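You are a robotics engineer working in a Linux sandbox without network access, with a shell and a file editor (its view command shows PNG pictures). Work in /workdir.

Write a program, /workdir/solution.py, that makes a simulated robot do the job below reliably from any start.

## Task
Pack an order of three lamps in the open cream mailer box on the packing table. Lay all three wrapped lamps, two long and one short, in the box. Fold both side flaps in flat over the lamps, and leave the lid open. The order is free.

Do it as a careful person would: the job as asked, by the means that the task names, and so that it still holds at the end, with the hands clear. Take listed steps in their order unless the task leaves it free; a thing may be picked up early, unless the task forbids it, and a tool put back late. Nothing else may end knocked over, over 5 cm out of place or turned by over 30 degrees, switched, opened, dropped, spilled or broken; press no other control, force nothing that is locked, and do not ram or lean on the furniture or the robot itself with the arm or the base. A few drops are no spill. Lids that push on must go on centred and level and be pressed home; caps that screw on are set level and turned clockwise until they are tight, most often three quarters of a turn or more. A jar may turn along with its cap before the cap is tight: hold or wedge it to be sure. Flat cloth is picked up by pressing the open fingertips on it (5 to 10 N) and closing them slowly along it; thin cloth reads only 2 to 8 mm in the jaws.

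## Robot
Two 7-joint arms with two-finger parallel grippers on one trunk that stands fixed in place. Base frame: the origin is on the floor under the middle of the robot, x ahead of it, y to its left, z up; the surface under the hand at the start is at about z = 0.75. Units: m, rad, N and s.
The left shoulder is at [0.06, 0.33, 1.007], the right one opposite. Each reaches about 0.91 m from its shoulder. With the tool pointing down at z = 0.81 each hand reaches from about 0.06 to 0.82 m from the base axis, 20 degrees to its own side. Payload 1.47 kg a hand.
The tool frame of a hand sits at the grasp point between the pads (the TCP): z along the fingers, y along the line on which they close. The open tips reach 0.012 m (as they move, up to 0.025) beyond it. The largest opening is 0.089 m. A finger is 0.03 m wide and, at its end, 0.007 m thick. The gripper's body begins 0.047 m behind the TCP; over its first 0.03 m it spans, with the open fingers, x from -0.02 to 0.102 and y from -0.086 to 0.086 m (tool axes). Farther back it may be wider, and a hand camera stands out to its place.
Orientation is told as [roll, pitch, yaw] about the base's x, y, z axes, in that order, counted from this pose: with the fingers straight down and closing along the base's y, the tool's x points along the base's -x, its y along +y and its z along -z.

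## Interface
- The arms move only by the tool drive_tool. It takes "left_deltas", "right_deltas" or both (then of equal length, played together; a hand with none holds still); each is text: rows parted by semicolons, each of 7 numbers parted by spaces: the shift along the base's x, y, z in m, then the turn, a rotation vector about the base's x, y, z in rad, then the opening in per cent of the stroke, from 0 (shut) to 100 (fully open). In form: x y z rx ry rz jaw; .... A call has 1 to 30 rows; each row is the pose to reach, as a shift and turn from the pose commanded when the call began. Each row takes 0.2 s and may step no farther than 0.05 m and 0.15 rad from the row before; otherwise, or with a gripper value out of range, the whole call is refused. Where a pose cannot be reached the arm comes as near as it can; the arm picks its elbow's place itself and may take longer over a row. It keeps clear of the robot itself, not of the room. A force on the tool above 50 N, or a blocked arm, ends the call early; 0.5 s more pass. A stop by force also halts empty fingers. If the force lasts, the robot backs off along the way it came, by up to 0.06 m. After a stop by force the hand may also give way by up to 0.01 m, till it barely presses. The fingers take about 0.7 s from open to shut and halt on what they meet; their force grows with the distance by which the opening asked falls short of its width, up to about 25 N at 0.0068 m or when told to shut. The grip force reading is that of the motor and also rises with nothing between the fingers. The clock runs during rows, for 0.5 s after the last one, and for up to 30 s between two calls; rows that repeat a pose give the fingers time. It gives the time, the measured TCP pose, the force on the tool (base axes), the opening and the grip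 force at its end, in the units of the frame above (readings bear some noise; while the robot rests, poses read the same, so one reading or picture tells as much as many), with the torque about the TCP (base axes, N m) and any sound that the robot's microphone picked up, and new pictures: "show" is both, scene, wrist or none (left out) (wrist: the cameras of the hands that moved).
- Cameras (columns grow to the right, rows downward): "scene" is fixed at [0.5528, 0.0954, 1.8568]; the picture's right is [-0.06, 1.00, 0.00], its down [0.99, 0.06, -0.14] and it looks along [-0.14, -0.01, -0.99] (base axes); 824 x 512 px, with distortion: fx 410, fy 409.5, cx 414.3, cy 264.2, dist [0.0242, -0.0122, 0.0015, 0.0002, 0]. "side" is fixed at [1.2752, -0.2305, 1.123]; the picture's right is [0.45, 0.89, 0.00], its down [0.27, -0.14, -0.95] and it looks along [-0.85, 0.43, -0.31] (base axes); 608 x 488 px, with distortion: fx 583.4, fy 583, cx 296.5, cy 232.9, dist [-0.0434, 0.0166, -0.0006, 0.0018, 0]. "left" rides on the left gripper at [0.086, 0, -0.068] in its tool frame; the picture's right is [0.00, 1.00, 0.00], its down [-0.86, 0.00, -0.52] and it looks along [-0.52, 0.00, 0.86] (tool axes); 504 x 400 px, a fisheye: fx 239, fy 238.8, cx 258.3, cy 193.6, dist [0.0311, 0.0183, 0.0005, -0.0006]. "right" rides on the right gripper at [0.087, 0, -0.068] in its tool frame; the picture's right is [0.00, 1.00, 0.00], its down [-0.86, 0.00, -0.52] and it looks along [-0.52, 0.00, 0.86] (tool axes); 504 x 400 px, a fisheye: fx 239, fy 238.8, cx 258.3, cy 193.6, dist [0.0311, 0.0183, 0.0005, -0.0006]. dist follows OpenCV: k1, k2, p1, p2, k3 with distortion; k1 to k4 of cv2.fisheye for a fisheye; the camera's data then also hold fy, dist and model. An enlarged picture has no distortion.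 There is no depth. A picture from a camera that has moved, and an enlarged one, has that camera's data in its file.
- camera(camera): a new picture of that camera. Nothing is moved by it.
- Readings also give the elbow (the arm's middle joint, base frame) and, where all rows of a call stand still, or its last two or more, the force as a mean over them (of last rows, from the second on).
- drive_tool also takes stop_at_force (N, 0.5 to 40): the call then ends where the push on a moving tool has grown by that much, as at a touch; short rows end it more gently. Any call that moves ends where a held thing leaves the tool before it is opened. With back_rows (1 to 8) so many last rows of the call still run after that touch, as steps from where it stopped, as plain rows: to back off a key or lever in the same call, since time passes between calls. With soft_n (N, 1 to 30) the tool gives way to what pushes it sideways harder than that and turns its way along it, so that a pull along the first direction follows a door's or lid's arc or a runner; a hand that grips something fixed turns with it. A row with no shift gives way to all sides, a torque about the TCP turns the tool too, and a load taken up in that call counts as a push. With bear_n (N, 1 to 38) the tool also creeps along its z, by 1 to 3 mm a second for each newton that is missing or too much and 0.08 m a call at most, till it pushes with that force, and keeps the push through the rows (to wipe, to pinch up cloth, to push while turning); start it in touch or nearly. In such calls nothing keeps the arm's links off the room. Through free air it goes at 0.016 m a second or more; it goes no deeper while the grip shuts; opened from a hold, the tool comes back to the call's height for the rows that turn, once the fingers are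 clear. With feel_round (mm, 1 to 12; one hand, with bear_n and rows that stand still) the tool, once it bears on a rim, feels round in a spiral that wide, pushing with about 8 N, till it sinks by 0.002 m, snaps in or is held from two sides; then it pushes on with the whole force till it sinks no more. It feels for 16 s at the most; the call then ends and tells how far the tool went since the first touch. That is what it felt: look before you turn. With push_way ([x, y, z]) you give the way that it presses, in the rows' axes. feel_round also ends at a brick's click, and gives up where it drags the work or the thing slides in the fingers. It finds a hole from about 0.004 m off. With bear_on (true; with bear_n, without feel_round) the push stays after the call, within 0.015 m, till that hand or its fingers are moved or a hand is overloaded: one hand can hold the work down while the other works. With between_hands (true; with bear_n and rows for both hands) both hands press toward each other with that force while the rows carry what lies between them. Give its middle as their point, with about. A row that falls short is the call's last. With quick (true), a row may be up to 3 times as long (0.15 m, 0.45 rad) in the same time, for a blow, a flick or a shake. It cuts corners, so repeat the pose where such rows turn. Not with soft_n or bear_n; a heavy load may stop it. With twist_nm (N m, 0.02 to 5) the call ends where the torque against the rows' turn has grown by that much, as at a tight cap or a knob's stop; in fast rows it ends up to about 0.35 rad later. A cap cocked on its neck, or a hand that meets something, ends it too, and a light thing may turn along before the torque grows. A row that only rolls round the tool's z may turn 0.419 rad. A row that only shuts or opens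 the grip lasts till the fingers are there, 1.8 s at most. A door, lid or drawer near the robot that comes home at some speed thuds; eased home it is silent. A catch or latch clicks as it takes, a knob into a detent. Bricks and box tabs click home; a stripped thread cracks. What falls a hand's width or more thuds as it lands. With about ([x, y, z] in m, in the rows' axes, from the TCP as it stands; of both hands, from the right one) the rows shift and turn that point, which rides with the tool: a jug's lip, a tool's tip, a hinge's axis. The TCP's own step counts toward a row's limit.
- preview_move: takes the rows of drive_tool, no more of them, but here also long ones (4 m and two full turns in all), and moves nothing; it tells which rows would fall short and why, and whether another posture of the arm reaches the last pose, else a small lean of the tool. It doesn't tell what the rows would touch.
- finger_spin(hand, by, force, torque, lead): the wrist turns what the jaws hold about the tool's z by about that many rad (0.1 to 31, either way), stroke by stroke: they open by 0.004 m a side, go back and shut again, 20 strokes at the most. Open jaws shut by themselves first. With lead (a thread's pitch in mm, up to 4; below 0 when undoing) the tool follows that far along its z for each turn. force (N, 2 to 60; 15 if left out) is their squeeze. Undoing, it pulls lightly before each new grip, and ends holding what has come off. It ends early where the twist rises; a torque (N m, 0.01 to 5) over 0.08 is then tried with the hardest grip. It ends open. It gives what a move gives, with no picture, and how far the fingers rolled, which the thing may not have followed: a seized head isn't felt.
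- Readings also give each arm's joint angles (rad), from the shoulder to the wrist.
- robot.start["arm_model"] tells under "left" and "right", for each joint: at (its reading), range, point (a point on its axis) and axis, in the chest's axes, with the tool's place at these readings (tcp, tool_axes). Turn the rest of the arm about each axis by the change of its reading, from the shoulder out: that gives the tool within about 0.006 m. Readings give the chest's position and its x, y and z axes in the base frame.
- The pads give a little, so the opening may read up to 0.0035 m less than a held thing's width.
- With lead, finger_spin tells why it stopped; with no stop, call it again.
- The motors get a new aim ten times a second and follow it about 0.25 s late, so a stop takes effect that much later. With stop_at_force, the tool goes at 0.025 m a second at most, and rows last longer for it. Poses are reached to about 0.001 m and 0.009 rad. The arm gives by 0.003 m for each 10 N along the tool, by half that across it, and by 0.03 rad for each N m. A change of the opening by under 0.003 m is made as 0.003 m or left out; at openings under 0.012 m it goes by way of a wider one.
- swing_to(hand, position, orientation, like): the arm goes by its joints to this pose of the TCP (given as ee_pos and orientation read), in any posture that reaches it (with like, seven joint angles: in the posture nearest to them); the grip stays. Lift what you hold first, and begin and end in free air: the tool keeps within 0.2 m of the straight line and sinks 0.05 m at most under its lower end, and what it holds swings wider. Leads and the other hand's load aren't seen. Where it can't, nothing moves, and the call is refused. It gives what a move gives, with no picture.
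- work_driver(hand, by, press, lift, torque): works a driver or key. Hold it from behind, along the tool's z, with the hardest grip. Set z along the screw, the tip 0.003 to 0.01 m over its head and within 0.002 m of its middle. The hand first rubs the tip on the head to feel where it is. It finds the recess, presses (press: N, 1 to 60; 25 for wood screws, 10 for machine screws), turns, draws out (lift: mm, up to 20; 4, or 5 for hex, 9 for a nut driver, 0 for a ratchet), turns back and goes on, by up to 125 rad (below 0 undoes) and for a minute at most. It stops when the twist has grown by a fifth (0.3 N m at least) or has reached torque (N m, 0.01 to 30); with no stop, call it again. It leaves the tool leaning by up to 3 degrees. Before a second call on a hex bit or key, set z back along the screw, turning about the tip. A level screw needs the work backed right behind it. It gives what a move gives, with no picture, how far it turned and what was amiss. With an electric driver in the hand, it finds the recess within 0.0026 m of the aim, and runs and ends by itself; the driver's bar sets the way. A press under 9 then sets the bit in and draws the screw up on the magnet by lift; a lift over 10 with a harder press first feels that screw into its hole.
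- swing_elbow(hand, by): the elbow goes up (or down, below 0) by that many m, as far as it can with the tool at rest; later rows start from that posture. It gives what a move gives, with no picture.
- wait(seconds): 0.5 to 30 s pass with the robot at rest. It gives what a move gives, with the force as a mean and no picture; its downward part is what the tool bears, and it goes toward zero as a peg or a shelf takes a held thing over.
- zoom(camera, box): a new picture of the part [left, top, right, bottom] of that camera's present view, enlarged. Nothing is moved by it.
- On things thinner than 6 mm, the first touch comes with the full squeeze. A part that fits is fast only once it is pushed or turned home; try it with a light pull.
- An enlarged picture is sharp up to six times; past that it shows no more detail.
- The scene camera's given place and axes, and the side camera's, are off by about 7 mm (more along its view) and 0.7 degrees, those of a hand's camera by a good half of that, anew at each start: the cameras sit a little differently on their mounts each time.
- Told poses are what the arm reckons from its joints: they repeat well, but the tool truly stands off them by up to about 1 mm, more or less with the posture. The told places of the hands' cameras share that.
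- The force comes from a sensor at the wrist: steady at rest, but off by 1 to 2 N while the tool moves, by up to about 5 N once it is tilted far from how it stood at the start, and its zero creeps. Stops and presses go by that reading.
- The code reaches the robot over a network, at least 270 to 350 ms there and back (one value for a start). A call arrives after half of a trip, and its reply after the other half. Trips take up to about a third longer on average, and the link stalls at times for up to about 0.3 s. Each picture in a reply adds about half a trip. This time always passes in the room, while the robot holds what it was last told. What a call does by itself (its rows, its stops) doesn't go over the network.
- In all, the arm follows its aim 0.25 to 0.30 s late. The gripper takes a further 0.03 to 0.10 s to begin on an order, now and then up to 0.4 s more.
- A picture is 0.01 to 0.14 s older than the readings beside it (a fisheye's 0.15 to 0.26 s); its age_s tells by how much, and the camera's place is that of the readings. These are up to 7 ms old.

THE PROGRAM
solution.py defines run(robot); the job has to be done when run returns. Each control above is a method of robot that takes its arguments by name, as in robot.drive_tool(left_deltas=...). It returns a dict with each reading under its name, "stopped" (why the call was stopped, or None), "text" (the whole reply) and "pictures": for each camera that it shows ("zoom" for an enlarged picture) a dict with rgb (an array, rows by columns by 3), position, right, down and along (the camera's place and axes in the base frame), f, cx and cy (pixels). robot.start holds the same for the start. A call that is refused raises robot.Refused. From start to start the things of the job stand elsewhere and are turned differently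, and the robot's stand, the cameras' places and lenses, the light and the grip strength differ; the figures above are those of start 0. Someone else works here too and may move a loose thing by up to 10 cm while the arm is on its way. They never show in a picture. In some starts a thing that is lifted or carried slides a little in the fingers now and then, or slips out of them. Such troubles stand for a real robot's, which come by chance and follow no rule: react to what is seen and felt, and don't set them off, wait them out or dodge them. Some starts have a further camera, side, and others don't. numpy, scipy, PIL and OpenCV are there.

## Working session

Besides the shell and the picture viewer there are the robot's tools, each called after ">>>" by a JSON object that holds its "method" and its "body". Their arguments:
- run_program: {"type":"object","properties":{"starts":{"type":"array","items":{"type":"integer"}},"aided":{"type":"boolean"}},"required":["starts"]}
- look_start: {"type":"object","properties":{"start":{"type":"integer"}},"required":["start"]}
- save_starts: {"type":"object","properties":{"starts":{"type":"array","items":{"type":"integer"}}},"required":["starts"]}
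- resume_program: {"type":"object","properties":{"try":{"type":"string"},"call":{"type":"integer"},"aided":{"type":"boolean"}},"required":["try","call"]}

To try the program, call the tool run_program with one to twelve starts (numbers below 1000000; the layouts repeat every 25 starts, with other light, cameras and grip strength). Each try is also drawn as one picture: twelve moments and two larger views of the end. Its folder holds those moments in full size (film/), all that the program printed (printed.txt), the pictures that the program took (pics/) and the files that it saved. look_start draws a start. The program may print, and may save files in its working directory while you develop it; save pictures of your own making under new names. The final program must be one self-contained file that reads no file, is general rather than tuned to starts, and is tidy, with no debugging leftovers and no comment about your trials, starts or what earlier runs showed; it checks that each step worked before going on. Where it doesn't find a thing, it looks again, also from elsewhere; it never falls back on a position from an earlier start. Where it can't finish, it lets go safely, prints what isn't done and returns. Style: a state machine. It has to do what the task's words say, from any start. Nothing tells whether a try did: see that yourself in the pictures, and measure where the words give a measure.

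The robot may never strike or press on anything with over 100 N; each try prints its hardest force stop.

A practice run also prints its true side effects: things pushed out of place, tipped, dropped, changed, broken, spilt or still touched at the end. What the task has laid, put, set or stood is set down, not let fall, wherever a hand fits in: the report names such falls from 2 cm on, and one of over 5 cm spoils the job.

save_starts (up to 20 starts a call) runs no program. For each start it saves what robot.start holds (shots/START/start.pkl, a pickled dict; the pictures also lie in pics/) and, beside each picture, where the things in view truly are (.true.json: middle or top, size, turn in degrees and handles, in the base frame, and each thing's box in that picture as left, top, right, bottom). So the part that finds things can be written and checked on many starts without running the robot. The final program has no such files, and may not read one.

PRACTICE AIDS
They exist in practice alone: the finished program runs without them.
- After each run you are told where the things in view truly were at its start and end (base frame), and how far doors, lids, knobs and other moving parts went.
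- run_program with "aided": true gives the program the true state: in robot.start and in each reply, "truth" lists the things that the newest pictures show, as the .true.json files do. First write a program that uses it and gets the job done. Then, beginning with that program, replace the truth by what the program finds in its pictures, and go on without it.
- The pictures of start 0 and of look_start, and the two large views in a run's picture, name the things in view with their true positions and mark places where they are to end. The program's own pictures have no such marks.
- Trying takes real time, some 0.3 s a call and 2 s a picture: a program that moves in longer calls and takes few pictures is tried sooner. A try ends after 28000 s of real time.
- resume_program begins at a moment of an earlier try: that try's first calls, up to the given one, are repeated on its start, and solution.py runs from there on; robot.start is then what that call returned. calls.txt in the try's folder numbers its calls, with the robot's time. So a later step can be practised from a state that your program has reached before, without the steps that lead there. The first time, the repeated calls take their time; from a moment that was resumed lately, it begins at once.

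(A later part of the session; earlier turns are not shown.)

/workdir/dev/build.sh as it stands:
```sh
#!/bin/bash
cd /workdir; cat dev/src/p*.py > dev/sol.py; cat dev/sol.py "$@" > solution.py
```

>>> {"method": "run_program", "body": {"starts": [60,62,63,65,71,72], "aided": true}}

```text
start 60: the program ran to its end; ended at 582 s after 268 calls; force stops 0; side effects: none; picture: runs/030_start60/film.png
truly, at the start (base frame, m): long wrapped lamp middle [0.323, -0.106, 0.771], turned 73.0 degrees; mailer box top [0.833, 0.049, 0.753], turned -129.0 degrees; long wrapped lamp middle [0.345, -0.344, 0.771], turned -112.0 degrees; short wrapped lamp middle [0.509, 0.305, 0.771], turned 115.0 degrees; mailer box right flap middle [0.764, -0.041, 0.843], turned to 110.0 degrees (shut 0.0, open 180.0); mailer box left flap middle [0.905, 0.135, 0.843], turned to 110.0 degrees (shut 0.0, open 180.0); blue bin middle [0.649, -0.282, 0.815], turned -96.0 degrees; large bubble wrap sheet middle [0.661, -0.284, 0.774], its own corners [[0.535, -0.173, 0.793], [0.506, -0.364, 0.786], [0.799, -0.394, 0.789], [0.809, -0.202, 0.789]], 89% lying open; small bubble wrap sheet middle [0.649, -0.283, 0.755], its own corners [[0.512, -0.185, 0.755], [0.497, -0.356, 0.755], [0.786, -0.382, 0.755], [0.801, -0.211, 0.755]], 100% lying open; small bubble wrap sheet middle [0.657, -0.282, 0.76], its own corners [[0.522, -0.181, 0.76], [0.504, -0.352, 0.76], [0.792, -0.383, 0.76], [0.81, -0.212, 0.76]], 100% lying open; small bubble wrap sheet middle [0.667, -0.284, 0.765], its own corners [[0.531, -0.185, 0.765], [0.515, -0.356, 0.765], [0.803, -0.384, 0.764], [0.82, -0.212, 0.765]], 100% lying open
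truly, at the end (base frame, m): long wrapped lamp middle [0.885, 0.023, 0.774], turned -32.0 degrees; mailer box top [0.83, 0.051, 0.753], turned -128.0 degrees; long wrapped lamp middle [0.79, 0.097, 0.774], turned -46.0 degrees; short wrapped lamp middle [0.828, 0.039, 0.774], turned 141.0 degrees; mailer box right flap middle [0.793, 0.0, 0.808], turned to -0.0 degrees (shut 0.0, open 180.0); mailer box left flap middle [0.87, 0.099, 0.808], turned to -0.0 degrees (shut 0.0, open 180.0); white weighing tray middle [0.545, 0.608, 0.762], turned -90.0 degrees; green pass sticker middle [0.5, 0.701, 0.751], turned -90.0 degrees; green pass sticker middle [0.55, 0.705, 0.751], turned -80.0 degrees; sticker sheet middle [0.55, 0.705, 0.75], turned -86.0 degrees
truly, parts that move: mailer box right flap turns from 0 (shut) to 180 (open) degrees: 110 at the start, -0 to 113 on the way, -0 at the end; mailer box left flap turns from 0 (shut) to 180 (open) degrees: 110 at the start, -0 to 110.1 on the way, -0 at the end; mailer box lid turns from 0 (shut) to 180 (open) degrees: 180.9 at the start, 180.9 to 183.1 on the way, 183.1 at the end; mailer box tuck flap turns from 90 (shut) to 0 (open) degrees: 68 at the start, 67.9 to 68 on the way, 67.9 at the end
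The thick long lamp is not where it was.
pick: the thick long lamp has to be found again
lay: the box is not as it was
lay: the left hand is empty
The short lamp has slipped out of the left hand.
All three lamps lie in the box, both side flaps are folded in, and the lid is open.

start 62: the program ran to its end; ended at 562 s after 258 calls; force stops 0; side effects: none; picture: runs/030_start62/film.png
truly, at the start (base frame, m): long wrapped lamp middle [0.441, 0.033, 0.771], turned -89.0 degrees; mailer box top [0.828, 0.137, 0.753], turned 35.0 degrees; long wrapped lamp middle [0.349, -0.159, 0.771], turned -165.0 degrees; short wrapped lamp middle [0.302, 0.274, 0.771], turned 174.0 degrees; mailer box right flap middle [0.918, 0.204, 0.843], turned to 110.0 degrees (shut 0.0, open 180.0); mailer box left flap middle [0.735, 0.073, 0.843], turned to 110.0 degrees (shut 0.0, open 180.0); blue bin middle [0.699, -0.282, 0.815], turned -96.0 degrees; mailer box tuck flap middle [0.669, 0.359, 0.824], turned to 68.0 degrees (shut 90.0, open 0.0); large bubble wrap sheet middle [0.711, -0.284, 0.774], its own corners [[0.585, -0.173, 0.793], [0.556, -0.364, 0.786], [0.849, -0.394, 0.789], [0.859, -0.202, 0.789]], 89% lying open; small bubble wrap sheet middle [0.699, -0.283, 0.755], its own corners [[0.562, -0.185, 0.755], [0.547, -0.356, 0.755], [0.836, -0.382, 0.755], [0.851, -0.211, 0.755]], 100% lying open; small bubble wrap sheet middle [0.707, -0.282, 0.76], its own corners [[0.572, -0.181, 0.76], [0.554, -0.352, 0.76], [0.842, -0.383, 0.76], [0.86, -0.212, 0.76]], 100% lying open; small bubble wrap sheet middle [0.717, -0.284, 0.765], its own corners [[0.581, -0.185, 0.765], [0.565, -0.356, 0.765], [0.853, -0.384, 0.764], [0.87, -0.212, 0.765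]], 100% lying open; mailer box lid middle [0.724, 0.283, 0.81], turned to 180.9 degrees (shut 0.0, open 180.0)
truly, at the end (base frame, m): long wrapped lamp middle [0.833, 0.114, 0.774], turned 133.0 degrees; mailer box top [0.789, 0.158, 0.753], turned 35.0 degrees; long wrapped lamp middle [0.759, 0.211, 0.774], turned -63.0 degrees; short wrapped lamp middle [0.787, 0.15, 0.774], turned -57.0 degrees; mailer box right flap middle [0.839, 0.196, 0.808], turned to -0.0 degrees (shut 0.0, open 180.0); mailer box left flap middle [0.736, 0.125, 0.808], turned to -0.0 degrees (shut 0.0, open 180.0); white weighing tray middle [0.595, 0.608, 0.762], turned -90.0 degrees; mailer box tuck flap middle [0.633, 0.383, 0.81], turned to 67.9 degrees (shut 90.0, open 0.0)
truly, parts that move: mailer box right flap turns from 0 (shut) to 180 (open) degrees: 110 at the start, -0 to 110.3 on the way, -0 at the end; mailer box left flap turns from 0 (shut) to 180 (open) degrees: 110 at the start, -0 to 195 on the way, -0 at the end; mailer box tuck flap turns from 90 (shut) to 0 (open) degrees: 68 at the start, 67.9 to 68 on the way, 67.9 at the end; mailer box lid turns from 0 (shut) to 180 (open) degrees: 180.9 at the start, 180.9 to 185 on the way, 185 at the end
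lay: the left hand is empty
The thick long lamp has slipped out of the left hand.
The short lamp is not where it was.
pick: the short lamp has to be found again
fold: the box is not as it was
Not done: the box is not back in its place.

start 63: the program ran to its end; ended at 551 s after 249 calls; force stops 0; side effects: none; picture: runs/030_start63/film.png
truly, at the start (base frame, m): long wrapped lamp middle [0.589, -0.079, 0.771], turned -12.0 degrees; mailer box top [0.8, 0.188, 0.753], turned -101.0 degrees; long wrapped lamp middle [0.405, -0.155, 0.771], turned -111.0 degrees; short wrapped lamp middle [0.433, 0.348, 0.771], turned -153.0 degrees; mailer box right flap middle [0.781, 0.077, 0.843], turned to 110.0 degrees (shut 0.0, open 180.0); mailer box left flap middle [0.824, 0.298, 0.843], turned to 110.0 degrees (shut 0.0, open 180.0)
truly, at the end (base frame, m): long wrapped lamp middle [0.737, 0.2, 0.774], turned -7.0 degrees; mailer box top [0.802, 0.188, 0.753], turned -101.0 degrees; long wrapped lamp middle [0.856, 0.173, 0.774], turned -17.0 degrees; short wrapped lamp middle [0.795, 0.203, 0.774], turned -13.0 degrees; mailer box right flap middle [0.792, 0.126, 0.808], turned to -0.0 degrees (shut 0.0, open 180.0); mailer box left flap middle [0.816, 0.249, 0.808], turned to -0.0 degrees (shut 0.0, open 180.0)
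truly, parts that move: mailer box right flap turns from 0 (shut) to 180 (open) degrees: 110 at the start, -0 to 113.3 on the way, -0 at the end; mailer box left flap turns from 0 (shut) to 180 (open) degrees: 110 at the start, -0 to 110 on the way, -0 at the end; mailer box lid turns from 0 (shut) to 180 (open) degrees: 180.9 at the start, 180.9 to 183.3 on the way, 183.3 at the end; mailer box tuck flap turns from 90 (shut) to 0 (open) degrees: 68 at the start, 67.9 to 68 on the way, 67.9 at the end
The thick long lamp is not where it was.
pick: the thick long lamp has to be found again
lay: the left hand is empty
The thick long lamp has slipped out of the left hand.
All three lamps lie in the box, both side flaps are folded in, and the lid is open.

start 65: the program ran to its end; ended at 474 s after 226 calls; force stops 0; side effects: lamp was dropped, not set down; long wrapped lamp was let fall 23 cm into its place; picture: runs/030_start65/film.png
truly, at the start (base frame, m): long wrapped lamp middle [0.315, 0.049, 0.771], turned -91.0 degrees; mailer box top [0.703, 0.074, 0.753], turned -111.0 degrees; long wrapped lamp middle [0.339, -0.355, 0.771], turned 131.0 degrees; short wrapped lamp middle [0.406, 0.293, 0.771], turned 81.0 degrees; mailer box right flap middle [0.666, -0.032, 0.843], turned to 110.0 degrees (shut 0.0, open 180.0); mailer box left flap middle [0.745, 0.179, 0.843], turned to 110.0 degrees (shut 0.0, open 180.0); mailer box middle [0.703, 0.074, 0.78], turned -111.0 degrees
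truly, at the end (base frame, m): long wrapped lamp middle [0.644, 0.09, 0.774], turned -12.0 degrees; mailer box top [0.703, 0.07, 0.753], turned -109.0 degrees; long wrapped lamp middle [0.76, 0.051, 0.774], turned 153.0 degrees; short wrapped lamp middle [0.703, 0.082, 0.774], turned -21.0 degrees; mailer box right flap middle [0.685, 0.01, 0.808], turned to -0.0 degrees (shut 0.0, open 180.0); mailer box left flap middle [0.727, 0.128, 0.808], turned to -0.0 degrees (shut 0.0, open 180.0); green pass sticker middle [0.55, 0.651, 0.751], turned -90.0 degrees; white weighing tray middle [0.595, 0.558, 0.762], turned -90.0 degrees
truly, parts that move: mailer box right flap turns from 0 (shut) to 180 (open) degrees: 110 at the start, -0 to 111.3 on the way, -0 at the end; mailer box left flap turns from 0 (shut) to 180 (open) degrees: 110 at the start, -0 to 110.2 on the way, -0 at the end; mailer box lid turns from 0 (shut) to 180 (open) degrees: 180.9 at the start, 180.9 to 184.4 on the way, 184.4 at the end; mailer box tuck flap turns from 90 (shut) to 0 (open) degrees: 68 at the start, 67.9 to 68 on the way, 67.9 at the end
lay: the box is not as it was
lay: the left hand is empty
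The thin long lamp has slipped out of the left hand.
All three lamps lie in the box, both side flaps are folded in, and the lid is open.

start 71: the program ran to its end; ended at 466 s after 221 calls; force stops 0; side effects: none; picture: runs/030_start71/film.png
truly, at the start (base frame, m): long wrapped lamp middle [0.399, 0.066, 0.771], turned -141.0 degrees; mailer box top [0.751, 0.136, 0.753], turned -92.0 degrees; long wrapped lamp middle [0.397, -0.254, 0.771], turned -68.0 degrees; short wrapped lamp middle [0.43, 0.307, 0.771], turned 53.0 degrees; mailer box right flap middle [0.749, 0.023, 0.843], turned to 110.0 degrees (shut 0.0, open 180.0); mailer box left flap middle [0.758, 0.248, 0.843], turned to 110.0 degrees (shut 0.0, open 180.0); blue bin middle [0.749, -0.282, 0.815], turned -96.0 degrees; mailer box middle [0.751, 0.136, 0.78], turned -92.0 degrees; large bubble wrap sheet middle [0.761, -0.284, 0.774], its own corners [[0.635, -0.173, 0.793], [0.606, -0.364, 0.786], [0.899, -0.394, 0.789], [0.909, -0.202, 0.789]], 89% lying open; small bubble wrap sheet middle [0.749, -0.283, 0.755], its own corners [[0.612, -0.185, 0.755], [0.597, -0.356, 0.755], [0.886, -0.382, 0.755], [0.901, -0.211, 0.755]], 100% lying open; small bubble wrap sheet middle [0.757, -0.282, 0.76], its own corners [[0.622, -0.181, 0.76], [0.604, -0.352, 0.76], [0.892, -0.383, 0.76], [0.91, -0.212, 0.76]], 100% lying open
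truly, at the end (base frame, m): long wrapped lamp middle [0.686, 0.135, 0.774], turned 178.0 degrees; mailer box top [0.751, 0.136, 0.753], turned -92.0 degrees; long wrapped lamp middle [0.804, 0.128, 0.778], turned 175.0 degrees; short wrapped lamp middle [0.749, 0.146, 0.774], turned -4.0 degrees; mailer box right flap middle [0.751, 0.073, 0.808], turned to -0.0 degrees (shut 0.0, open 180.0); mailer box left flap middle [0.756, 0.199, 0.808], turned to -0.0 degrees (shut 0.0, open 180.0)
truly, parts that move: mailer box right flap turns from 0 (shut) to 180 (open) degrees: 110 at the start, -0 to 110.1 on the way, -0 at the end; mailer box left flap turns from 0 (shut) to 180 (open) degrees: 110 at the start, -0 to 110.1 on the way, -0 at the end; mailer box lid turns from 0 (shut) to 180 (open) degrees: 180.9 at the start, 180.9 to 181.9 on the way, 181.9 at the end; mailer box tuck flap turns from 90 (shut) to 0 (open) degrees: 68 at the start, 67.9 to 68 on the way, 67.9 at the end
lay: the left hand is empty
The thick long lamp has slipped out of the left hand.
nudge: the box is not as it was
All three lamps lie in the box, both side flaps are folded in, and the lid is open.

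start 72: the program ran to its end; ended at 557 s after 256 calls; force stops 0; side effects: none; picture: runs/030_start72/film.png
truly, at the start (base frame, m): long wrapped lamp middle [0.37, 0.054, 0.771], turned -145.0 degrees; mailer box top [0.704, -0.004, 0.753], turned 21.0 degrees; long wrapped lamp middle [0.361, -0.19, 0.771], turned -144.0 degrees; short wrapped lamp middle [0.487, 0.148, 0.771], turned 175.0 degrees; mailer box right flap middle [0.808, 0.038, 0.843], turned to 110.0 degrees (shut 0.0, open 180.0); mailer box left flap middle [0.598, -0.042, 0.843], turned to 110.0 degrees (shut 0.0, open 180.0); mailer box tuck flap middle [0.606, 0.251, 0.824], turned to 68.0 degrees (shut 90.0, open 0.0); mailer box lid middle [0.64, 0.164, 0.81], turned to 180.9 degrees (shut 0.0, open 180.0); mailer box middle [0.704, -0.004, 0.78], turned 21.0 degrees; blue bin middle [0.749, -0.382, 0.815], turned -96.0 degrees
truly, at the end (base frame, m): long wrapped lamp middle [0.681, 0.062, 0.774], turned -73.0 degrees; mailer box top [0.703, -0.002, 0.753], turned 21.0 degrees; long wrapped lamp middle [0.735, -0.053, 0.774], turned -64.0 degrees; short wrapped lamp middle [0.691, 0.0, 0.774], turned 110.0 degrees; mailer box right flap middle [0.761, 0.023, 0.808], turned to -0.0 degrees (shut 0.0, open 180.0); mailer box left flap middle [0.644, -0.022, 0.808], turned to -0.0 degrees (shut 0.0, open 180.0); green pass sticker middle [0.6, 0.601, 0.751], turned -90.0 degrees
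truly, parts that move: mailer box right flap turns from 0 (shut) to 180 (open) degrees: 110 at the start, -0 to 110.1 on the way, -0 at the end; mailer box left flap turns from 0 (shut) to 180 (open) degrees: 110 at the start, -0 to 112.8 on the way, -0 at the end; mailer box tuck flap turns from 90 (shut) to 0 (open) degrees: 68 at the start, 67.9 to 68 on the way, 67.9 at the end; mailer box lid turns from 0 (shut) to 180 (open) degrees: 180.9 at the start, 180.9 to 182.9 on the way, 182.9 at the end
slide: the box is not as it was
lay: the right hand is empty
The thin long lamp has slipped out of the right hand.
All three lamps lie in the box, both side flaps are folded in, and the lid is open.
```

```bash
cd /workdir && grep -v '^      \.' runs/030_start65/log.txt | grep -A6 'FAULT drop' | cut -c1-210; echo; grep -E 'FAULT|surveyed|^SLIDE|^FOLD' runs/030_start62/log.txt | cut -c1-130; bash dev/build.sh; cmp solution.py dev/good_027.py && echo "clean file restored"
```

```text
FAULT drop 100 [ 24.7 -50.5 251.4]
   look 104 l z0.250 m0.94 B(0.706,0.074,249.3) f[110.6 110.  182.5] thick[ 0 60 24 -7] held[-8.1  0.1 11.6 12.8] | box[ 2.7  3.6 -1.1] true 111.2,110.1 thin [  1  22 213  -5] thick[ 2 -1  0 -1] short[ 0  2  0 
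SETBACK lay 104 Setback('the left hand is empty')
SURVEY 107 t223 thin long lamp 1 slid [ 4.3 -2.3  0.1]
   surveyed B(0.704,0.071,250.5) f[111.8 110.1 184.5] thick[-1 60 24 -8] thin [ -5 -47  24   3] | box[0.3 1.2 0.1] true 111.2,110.1 thin [2 1 0 0] thick[ 1 -1  0 -1] short[ 0 -1  0  1] fix [array([ 70. , -31.2]
PICK 125 t259 thin long lamp 1 slid [ 1.9 -4.7  1.3]
   look 128 r z0.250 m0.96 B(0.703,0.070,250.1) f[112.4 110.7 183.9] thick[-1 61 24 -8] thin [ -5 -46  24   4] | box[-0.6 -0.5 -0.3] true 111.2,110.1 thin [0 0 0 0] thick[-1 -1  0 -1] short[ 0 -1  0  1]

   surveyed B(0.826,0.137,35.2) f[116.7 110.9 180.3]  | box[-2.3  0.1 -0.4] true 110.0,110.0 thin [-2  0  0  0] thick[-2  2  0  0]
SLIDE 20 t43 None None slid [0. 0. 0.]
FAULT drop 48 [-131.3   38.   250. ]
   surveyed B(0.784,0.157,35.0) f[116.2 193.3 181.8]  | box[-2.1  0.9  0. ] true 110.1,195.0 thin [-2  0  0  0] thick[0 0 0 0] sho
FAULT lamp 147 [-31.2  52.1  -7.4]
   surveyed B(0.784,0.156,35.1) f[117.2 194.  182.5] thick[ 9 61 24 -8] thin [ 14 -63  24   8] | box[-1.9 -0.2  0. ] true 110.2,19
FOLD 192 t403 short lamp -1 slid [-40.5  20.    0.1]
FAULT box 195 [-51.  -32.4  12.8]
   surveyed B(0.784,0.157,35.2) f[113.9 193.7 182.7] thick[ 7 61 24 -8] thin [ 13 -63  24   8] short[-4 -6 24 -2] | box[-1.8  0.1 
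FOLD 215 t446 short lamp -1 slid [-43.   19.5  -0.3]
FOLD 227 t487 short lamp 1 slid [-39.   22.5  -0.2]
   surveyed B(0.787,0.159,34.7) f[  2.9  -0.2 184.9] thin [ 22 -61  24   8] short[-4 -5 24  1] thick[ 6 61 24 -7] | box[-1.2  1.5 
clean file restored
```

```bash
cd /workdir && grep -v '^      \.' runs/030_start65/log.txt | grep -A22 'FAULT drop' | tail -17 | cut -c1-230; grep -E '^      \. 1(2[89]|3[0-9]|4[0-9]|5[0-2]) ' runs/030_start65/log.txt | cut -c8-110
```

```text
   look 128 r z0.250 m0.96 B(0.703,0.070,250.1) f[112.4 110.7 183.9] thick[-1 61 24 -8] thin [ -5 -46  24   4] | box[-0.6 -0.5 -0.3] true 111.2,110.1 thin [0 0 0 0] thick[-1 -1  0 -1] short[ 0 -1  0  1]
   look 130 r z0.127 m0.97 B(0.703,0.070,249.7) f[112.4 110.3 184. ] thick[ 0 60 24 -6] thin [ -3 -47  24   4] | box[-0.1  0.5 -0.6] true 111.2,110.1 thin [-1  1  0  0] thick[-1  0  0  0] short[ 0 -1  0  1]
   stroke right p20 r0 c11.2 o0.053 [663.4  83.4 787. ]
   look 133 r z0.037 m0.98 B(0.703,0.069,250.3) f[112.4 110.2 184. ] thick[ 0 60 24 -6] thin [ -3 -47  24   2] | box[-0.9 -0.7 -0. ] true 111.2,110.1 thin [-2  2  0 -1] thick[-2  0  0  1] short[ 0 -1  0  1]
   look 140 r z0.250 m0.97 B(0.705,0.070,250.2) f[112.5 110.1 184.5] thick[ 0 58 24 -8] held[-0.4 -0.  13.8 20. ] | box[ 1.6  0.5 -0.2] true 111.3,110.1 thin [-3  0  1  3] thick[0 0 0 0] short[ 0 -1  0  1]
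LAY 140 t292 thin long lamp 1 slid [ 3.2 -5.4  1. ]
   look 142 r z0.127 m0.97 B(0.704,0.070,249.8) f[112.5 109.4 184.6] thick[ 1 59 24 -8] held[-0.4 -0.  13.8 20. ] | box[ 0.2  0.5 -0.6] true 111.3,110.1 thin [-3  1  1  2] thick[-2  0  0 -1] short[ 0 -1  0  1]
   stroke right p20 r0 c-0.4 o0.047 [685.7  72.4 787.1]
    ! 145 stopped in row 12 (right hand): the force on the tool changed by as much as was asked; the commanded pose now lies on the row's line, as far along as the tool got  [0.0, 0.1, 0.5]
   look 148 r z0.250 m0.97 B(0.704,0.070,250.2) f[112.2 109.9 184.9] thick[-1 58 24 -8] thin [ -3 -18  24  -2] | box[ 0.6  0.3 -0.2] true 111.3,110.1 thin [0 1 0 1] thick[0 1 0 0] short[ 0 -1  0  1]
NUDGE 148 t309 thin long lamp -1 slid [ 2.3 -5.6  1. ]
   look 151 l z0.250 m0.96 B(0.706,0.070,250.5) f[111.2 110.  185.3] thick[ 0 59 24 -8] thin [ -3 -17  24  -3] | box[ 2.4 -0.   0.1] true 111.3,110.1 thin [ 1 -1  0  1] thick[ 0 -1  0 -1] short[ 0 -1  0  1]
   look 153 l z0.137 m0.97 B(0.705,0.069,250.8) f[110.5 110.  184.5] thick[-2 59 24 -8] thin [ -6 -17  24  -3] | box[ 1.9 -0.8  0.4] true 111.3,110.1 thin [ 2 -1  0  1] thick[ 1 -1  0  0] short[ 0 -1  0  1]
   stroke left p20 r-10 c2.1 o0.000 [674.2 101.4 797.1]
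   look 159 l z0.250 m0.96 B(0.706,0.069,250.5) f[111.1 110.6 185.1] thick[-1 58 24 -8] thin [  0 -66  24   8] | box[ 2.3 -0.9  0.1] true 111.3,110.1 thin [-1  0  0  0] thick[ 0 -1  0  0] short[ 0 -1  0  1]
PICK 159 t332 short lamp -1 slid [ 3.9 -6.8  1.3]
   look 161 l z0.250 m0.00 B(0.706,0.069,250.5) f[111.1 110.6 185.1] thick[-1 58 24 -8] thin [  0 -66  24   8] | box[ 2.3 -0.9  0.1] true 111.3,110.1 thin [-1  0  0  0] thick[ 0 -1  0  0] short[ 1 -2  0  1]
 129 d t277.1 r [0.6647, 0.0834, 0.8771] F [0.1, -0.1, 0.1] w 0.0531 0.0 q [ 0.5  0.9  0.1  1.1  0.2  1
 131 d t278.9 r [0.6638, 0.083, 0.8773] F [0.2, 0.1, 0.1] w 0.0531 0.0 q [ 0.5  0.9  0.1  1.1  0.2  1. 
 132 d t283.5 r [0.6632, 0.0834, 0.7874] F [0.1, 0.2, 0.2] w 0.0531 0.1 q [ 0.4  1.   0.1  1.2  0.2  0.
 134 d t285.2 r [0.6633, 0.0833, 0.7877] F [0.1, 0.1, 0.1] w 0.0432 0.2 q [ 0.4  1.   0.1  1.2  0.2  0.
 135 d t286.2 r [0.6633, 0.0833, 0.7877] F [0.0, 0.1, 0.1] w 0.0391 0.1 q [ 0.4  1.   0.1  1.2  0.2  0.
 136 d t287.4 r [0.6633, 0.0833, 0.7878] F [0.1, 0.2, 0.4] w 0.0368 2.3 q [ 0.4  1.   0.1  1.2  0.2  0.
 137 d t288.6 r [0.6635, 0.0834, 0.7878] F [0.2, 0.1, 2.1] w 0.036 10.8 q [ 0.4  1.   0.1  1.2  0.2  0.
 139 d t292.4 r [0.6137, 0.0488, 0.9997] F [0.1, 0.1, -0.3] w 0.036 10.4 q [ 0.4  0.5  0.1  1.3  0.2  1
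 141 d t295.6 r [0.6867, 0.0727, 0.877] F [-0.2, 0.1, -0.4] w 0.036 11.2 q [ 0.5  0.9  0.1  1.1  0.2  0
 143 d t297.2 r [0.6855, 0.0719, 0.8767] F [0.0, 0.2, -0.4] w 0.036 11.1 q [ 0.5  0.9  0.1  1.1  0.2  0
 144 d t301.2 r [0.6855, 0.0728, 0.8009] F [0.2, 0.1, -0.4] w 0.036 10.9 q [ 0.5  1.   0.1  1.1  0.2  0
 145 d t304.4 r [0.6864, 0.0721, 0.7875] F [0.0, 0.1, 0.5] w 0.036 11.2 q [ 0.5  1.   0.1  1.1  0.2  0.
 146 d t305.6 r [0.6856, 0.0723, 0.7877] F [0.0, 0.1, 0.1] w 0.0473 0.1 q [ 0.5  1.   0.1  1.1  0.2  0.
 147 d t308.9 r [0.6349, 0.0397, 1.0005] F [0.2, 0.1, 0.6] w 0.0473 0.0 q [ 0.4  0.5  0.1  1.3  0.2  1.
 149 s t312.1 r [0.3702, -0.5492, 1.1301] F [0.1, -0.2, 0.6] w 0.0473 0.0 q [-0.6 -0.3 -0.   1.9 -0.   
 150 s t315.1 l [0.6714, 0.0994, 1.0004] F [0.2, -0.4, -0.7] w 0.0499 0.0 q [ 0.1  0.5  0.2  1.3  0.3  
 152 d t318.3 l [0.7249, 0.0815, 0.8866] F [0.1, 0.1, -0.3] w 0.0 17.6 q [ 0.1  0.8  0.2  1.1  0.2  1. 
```

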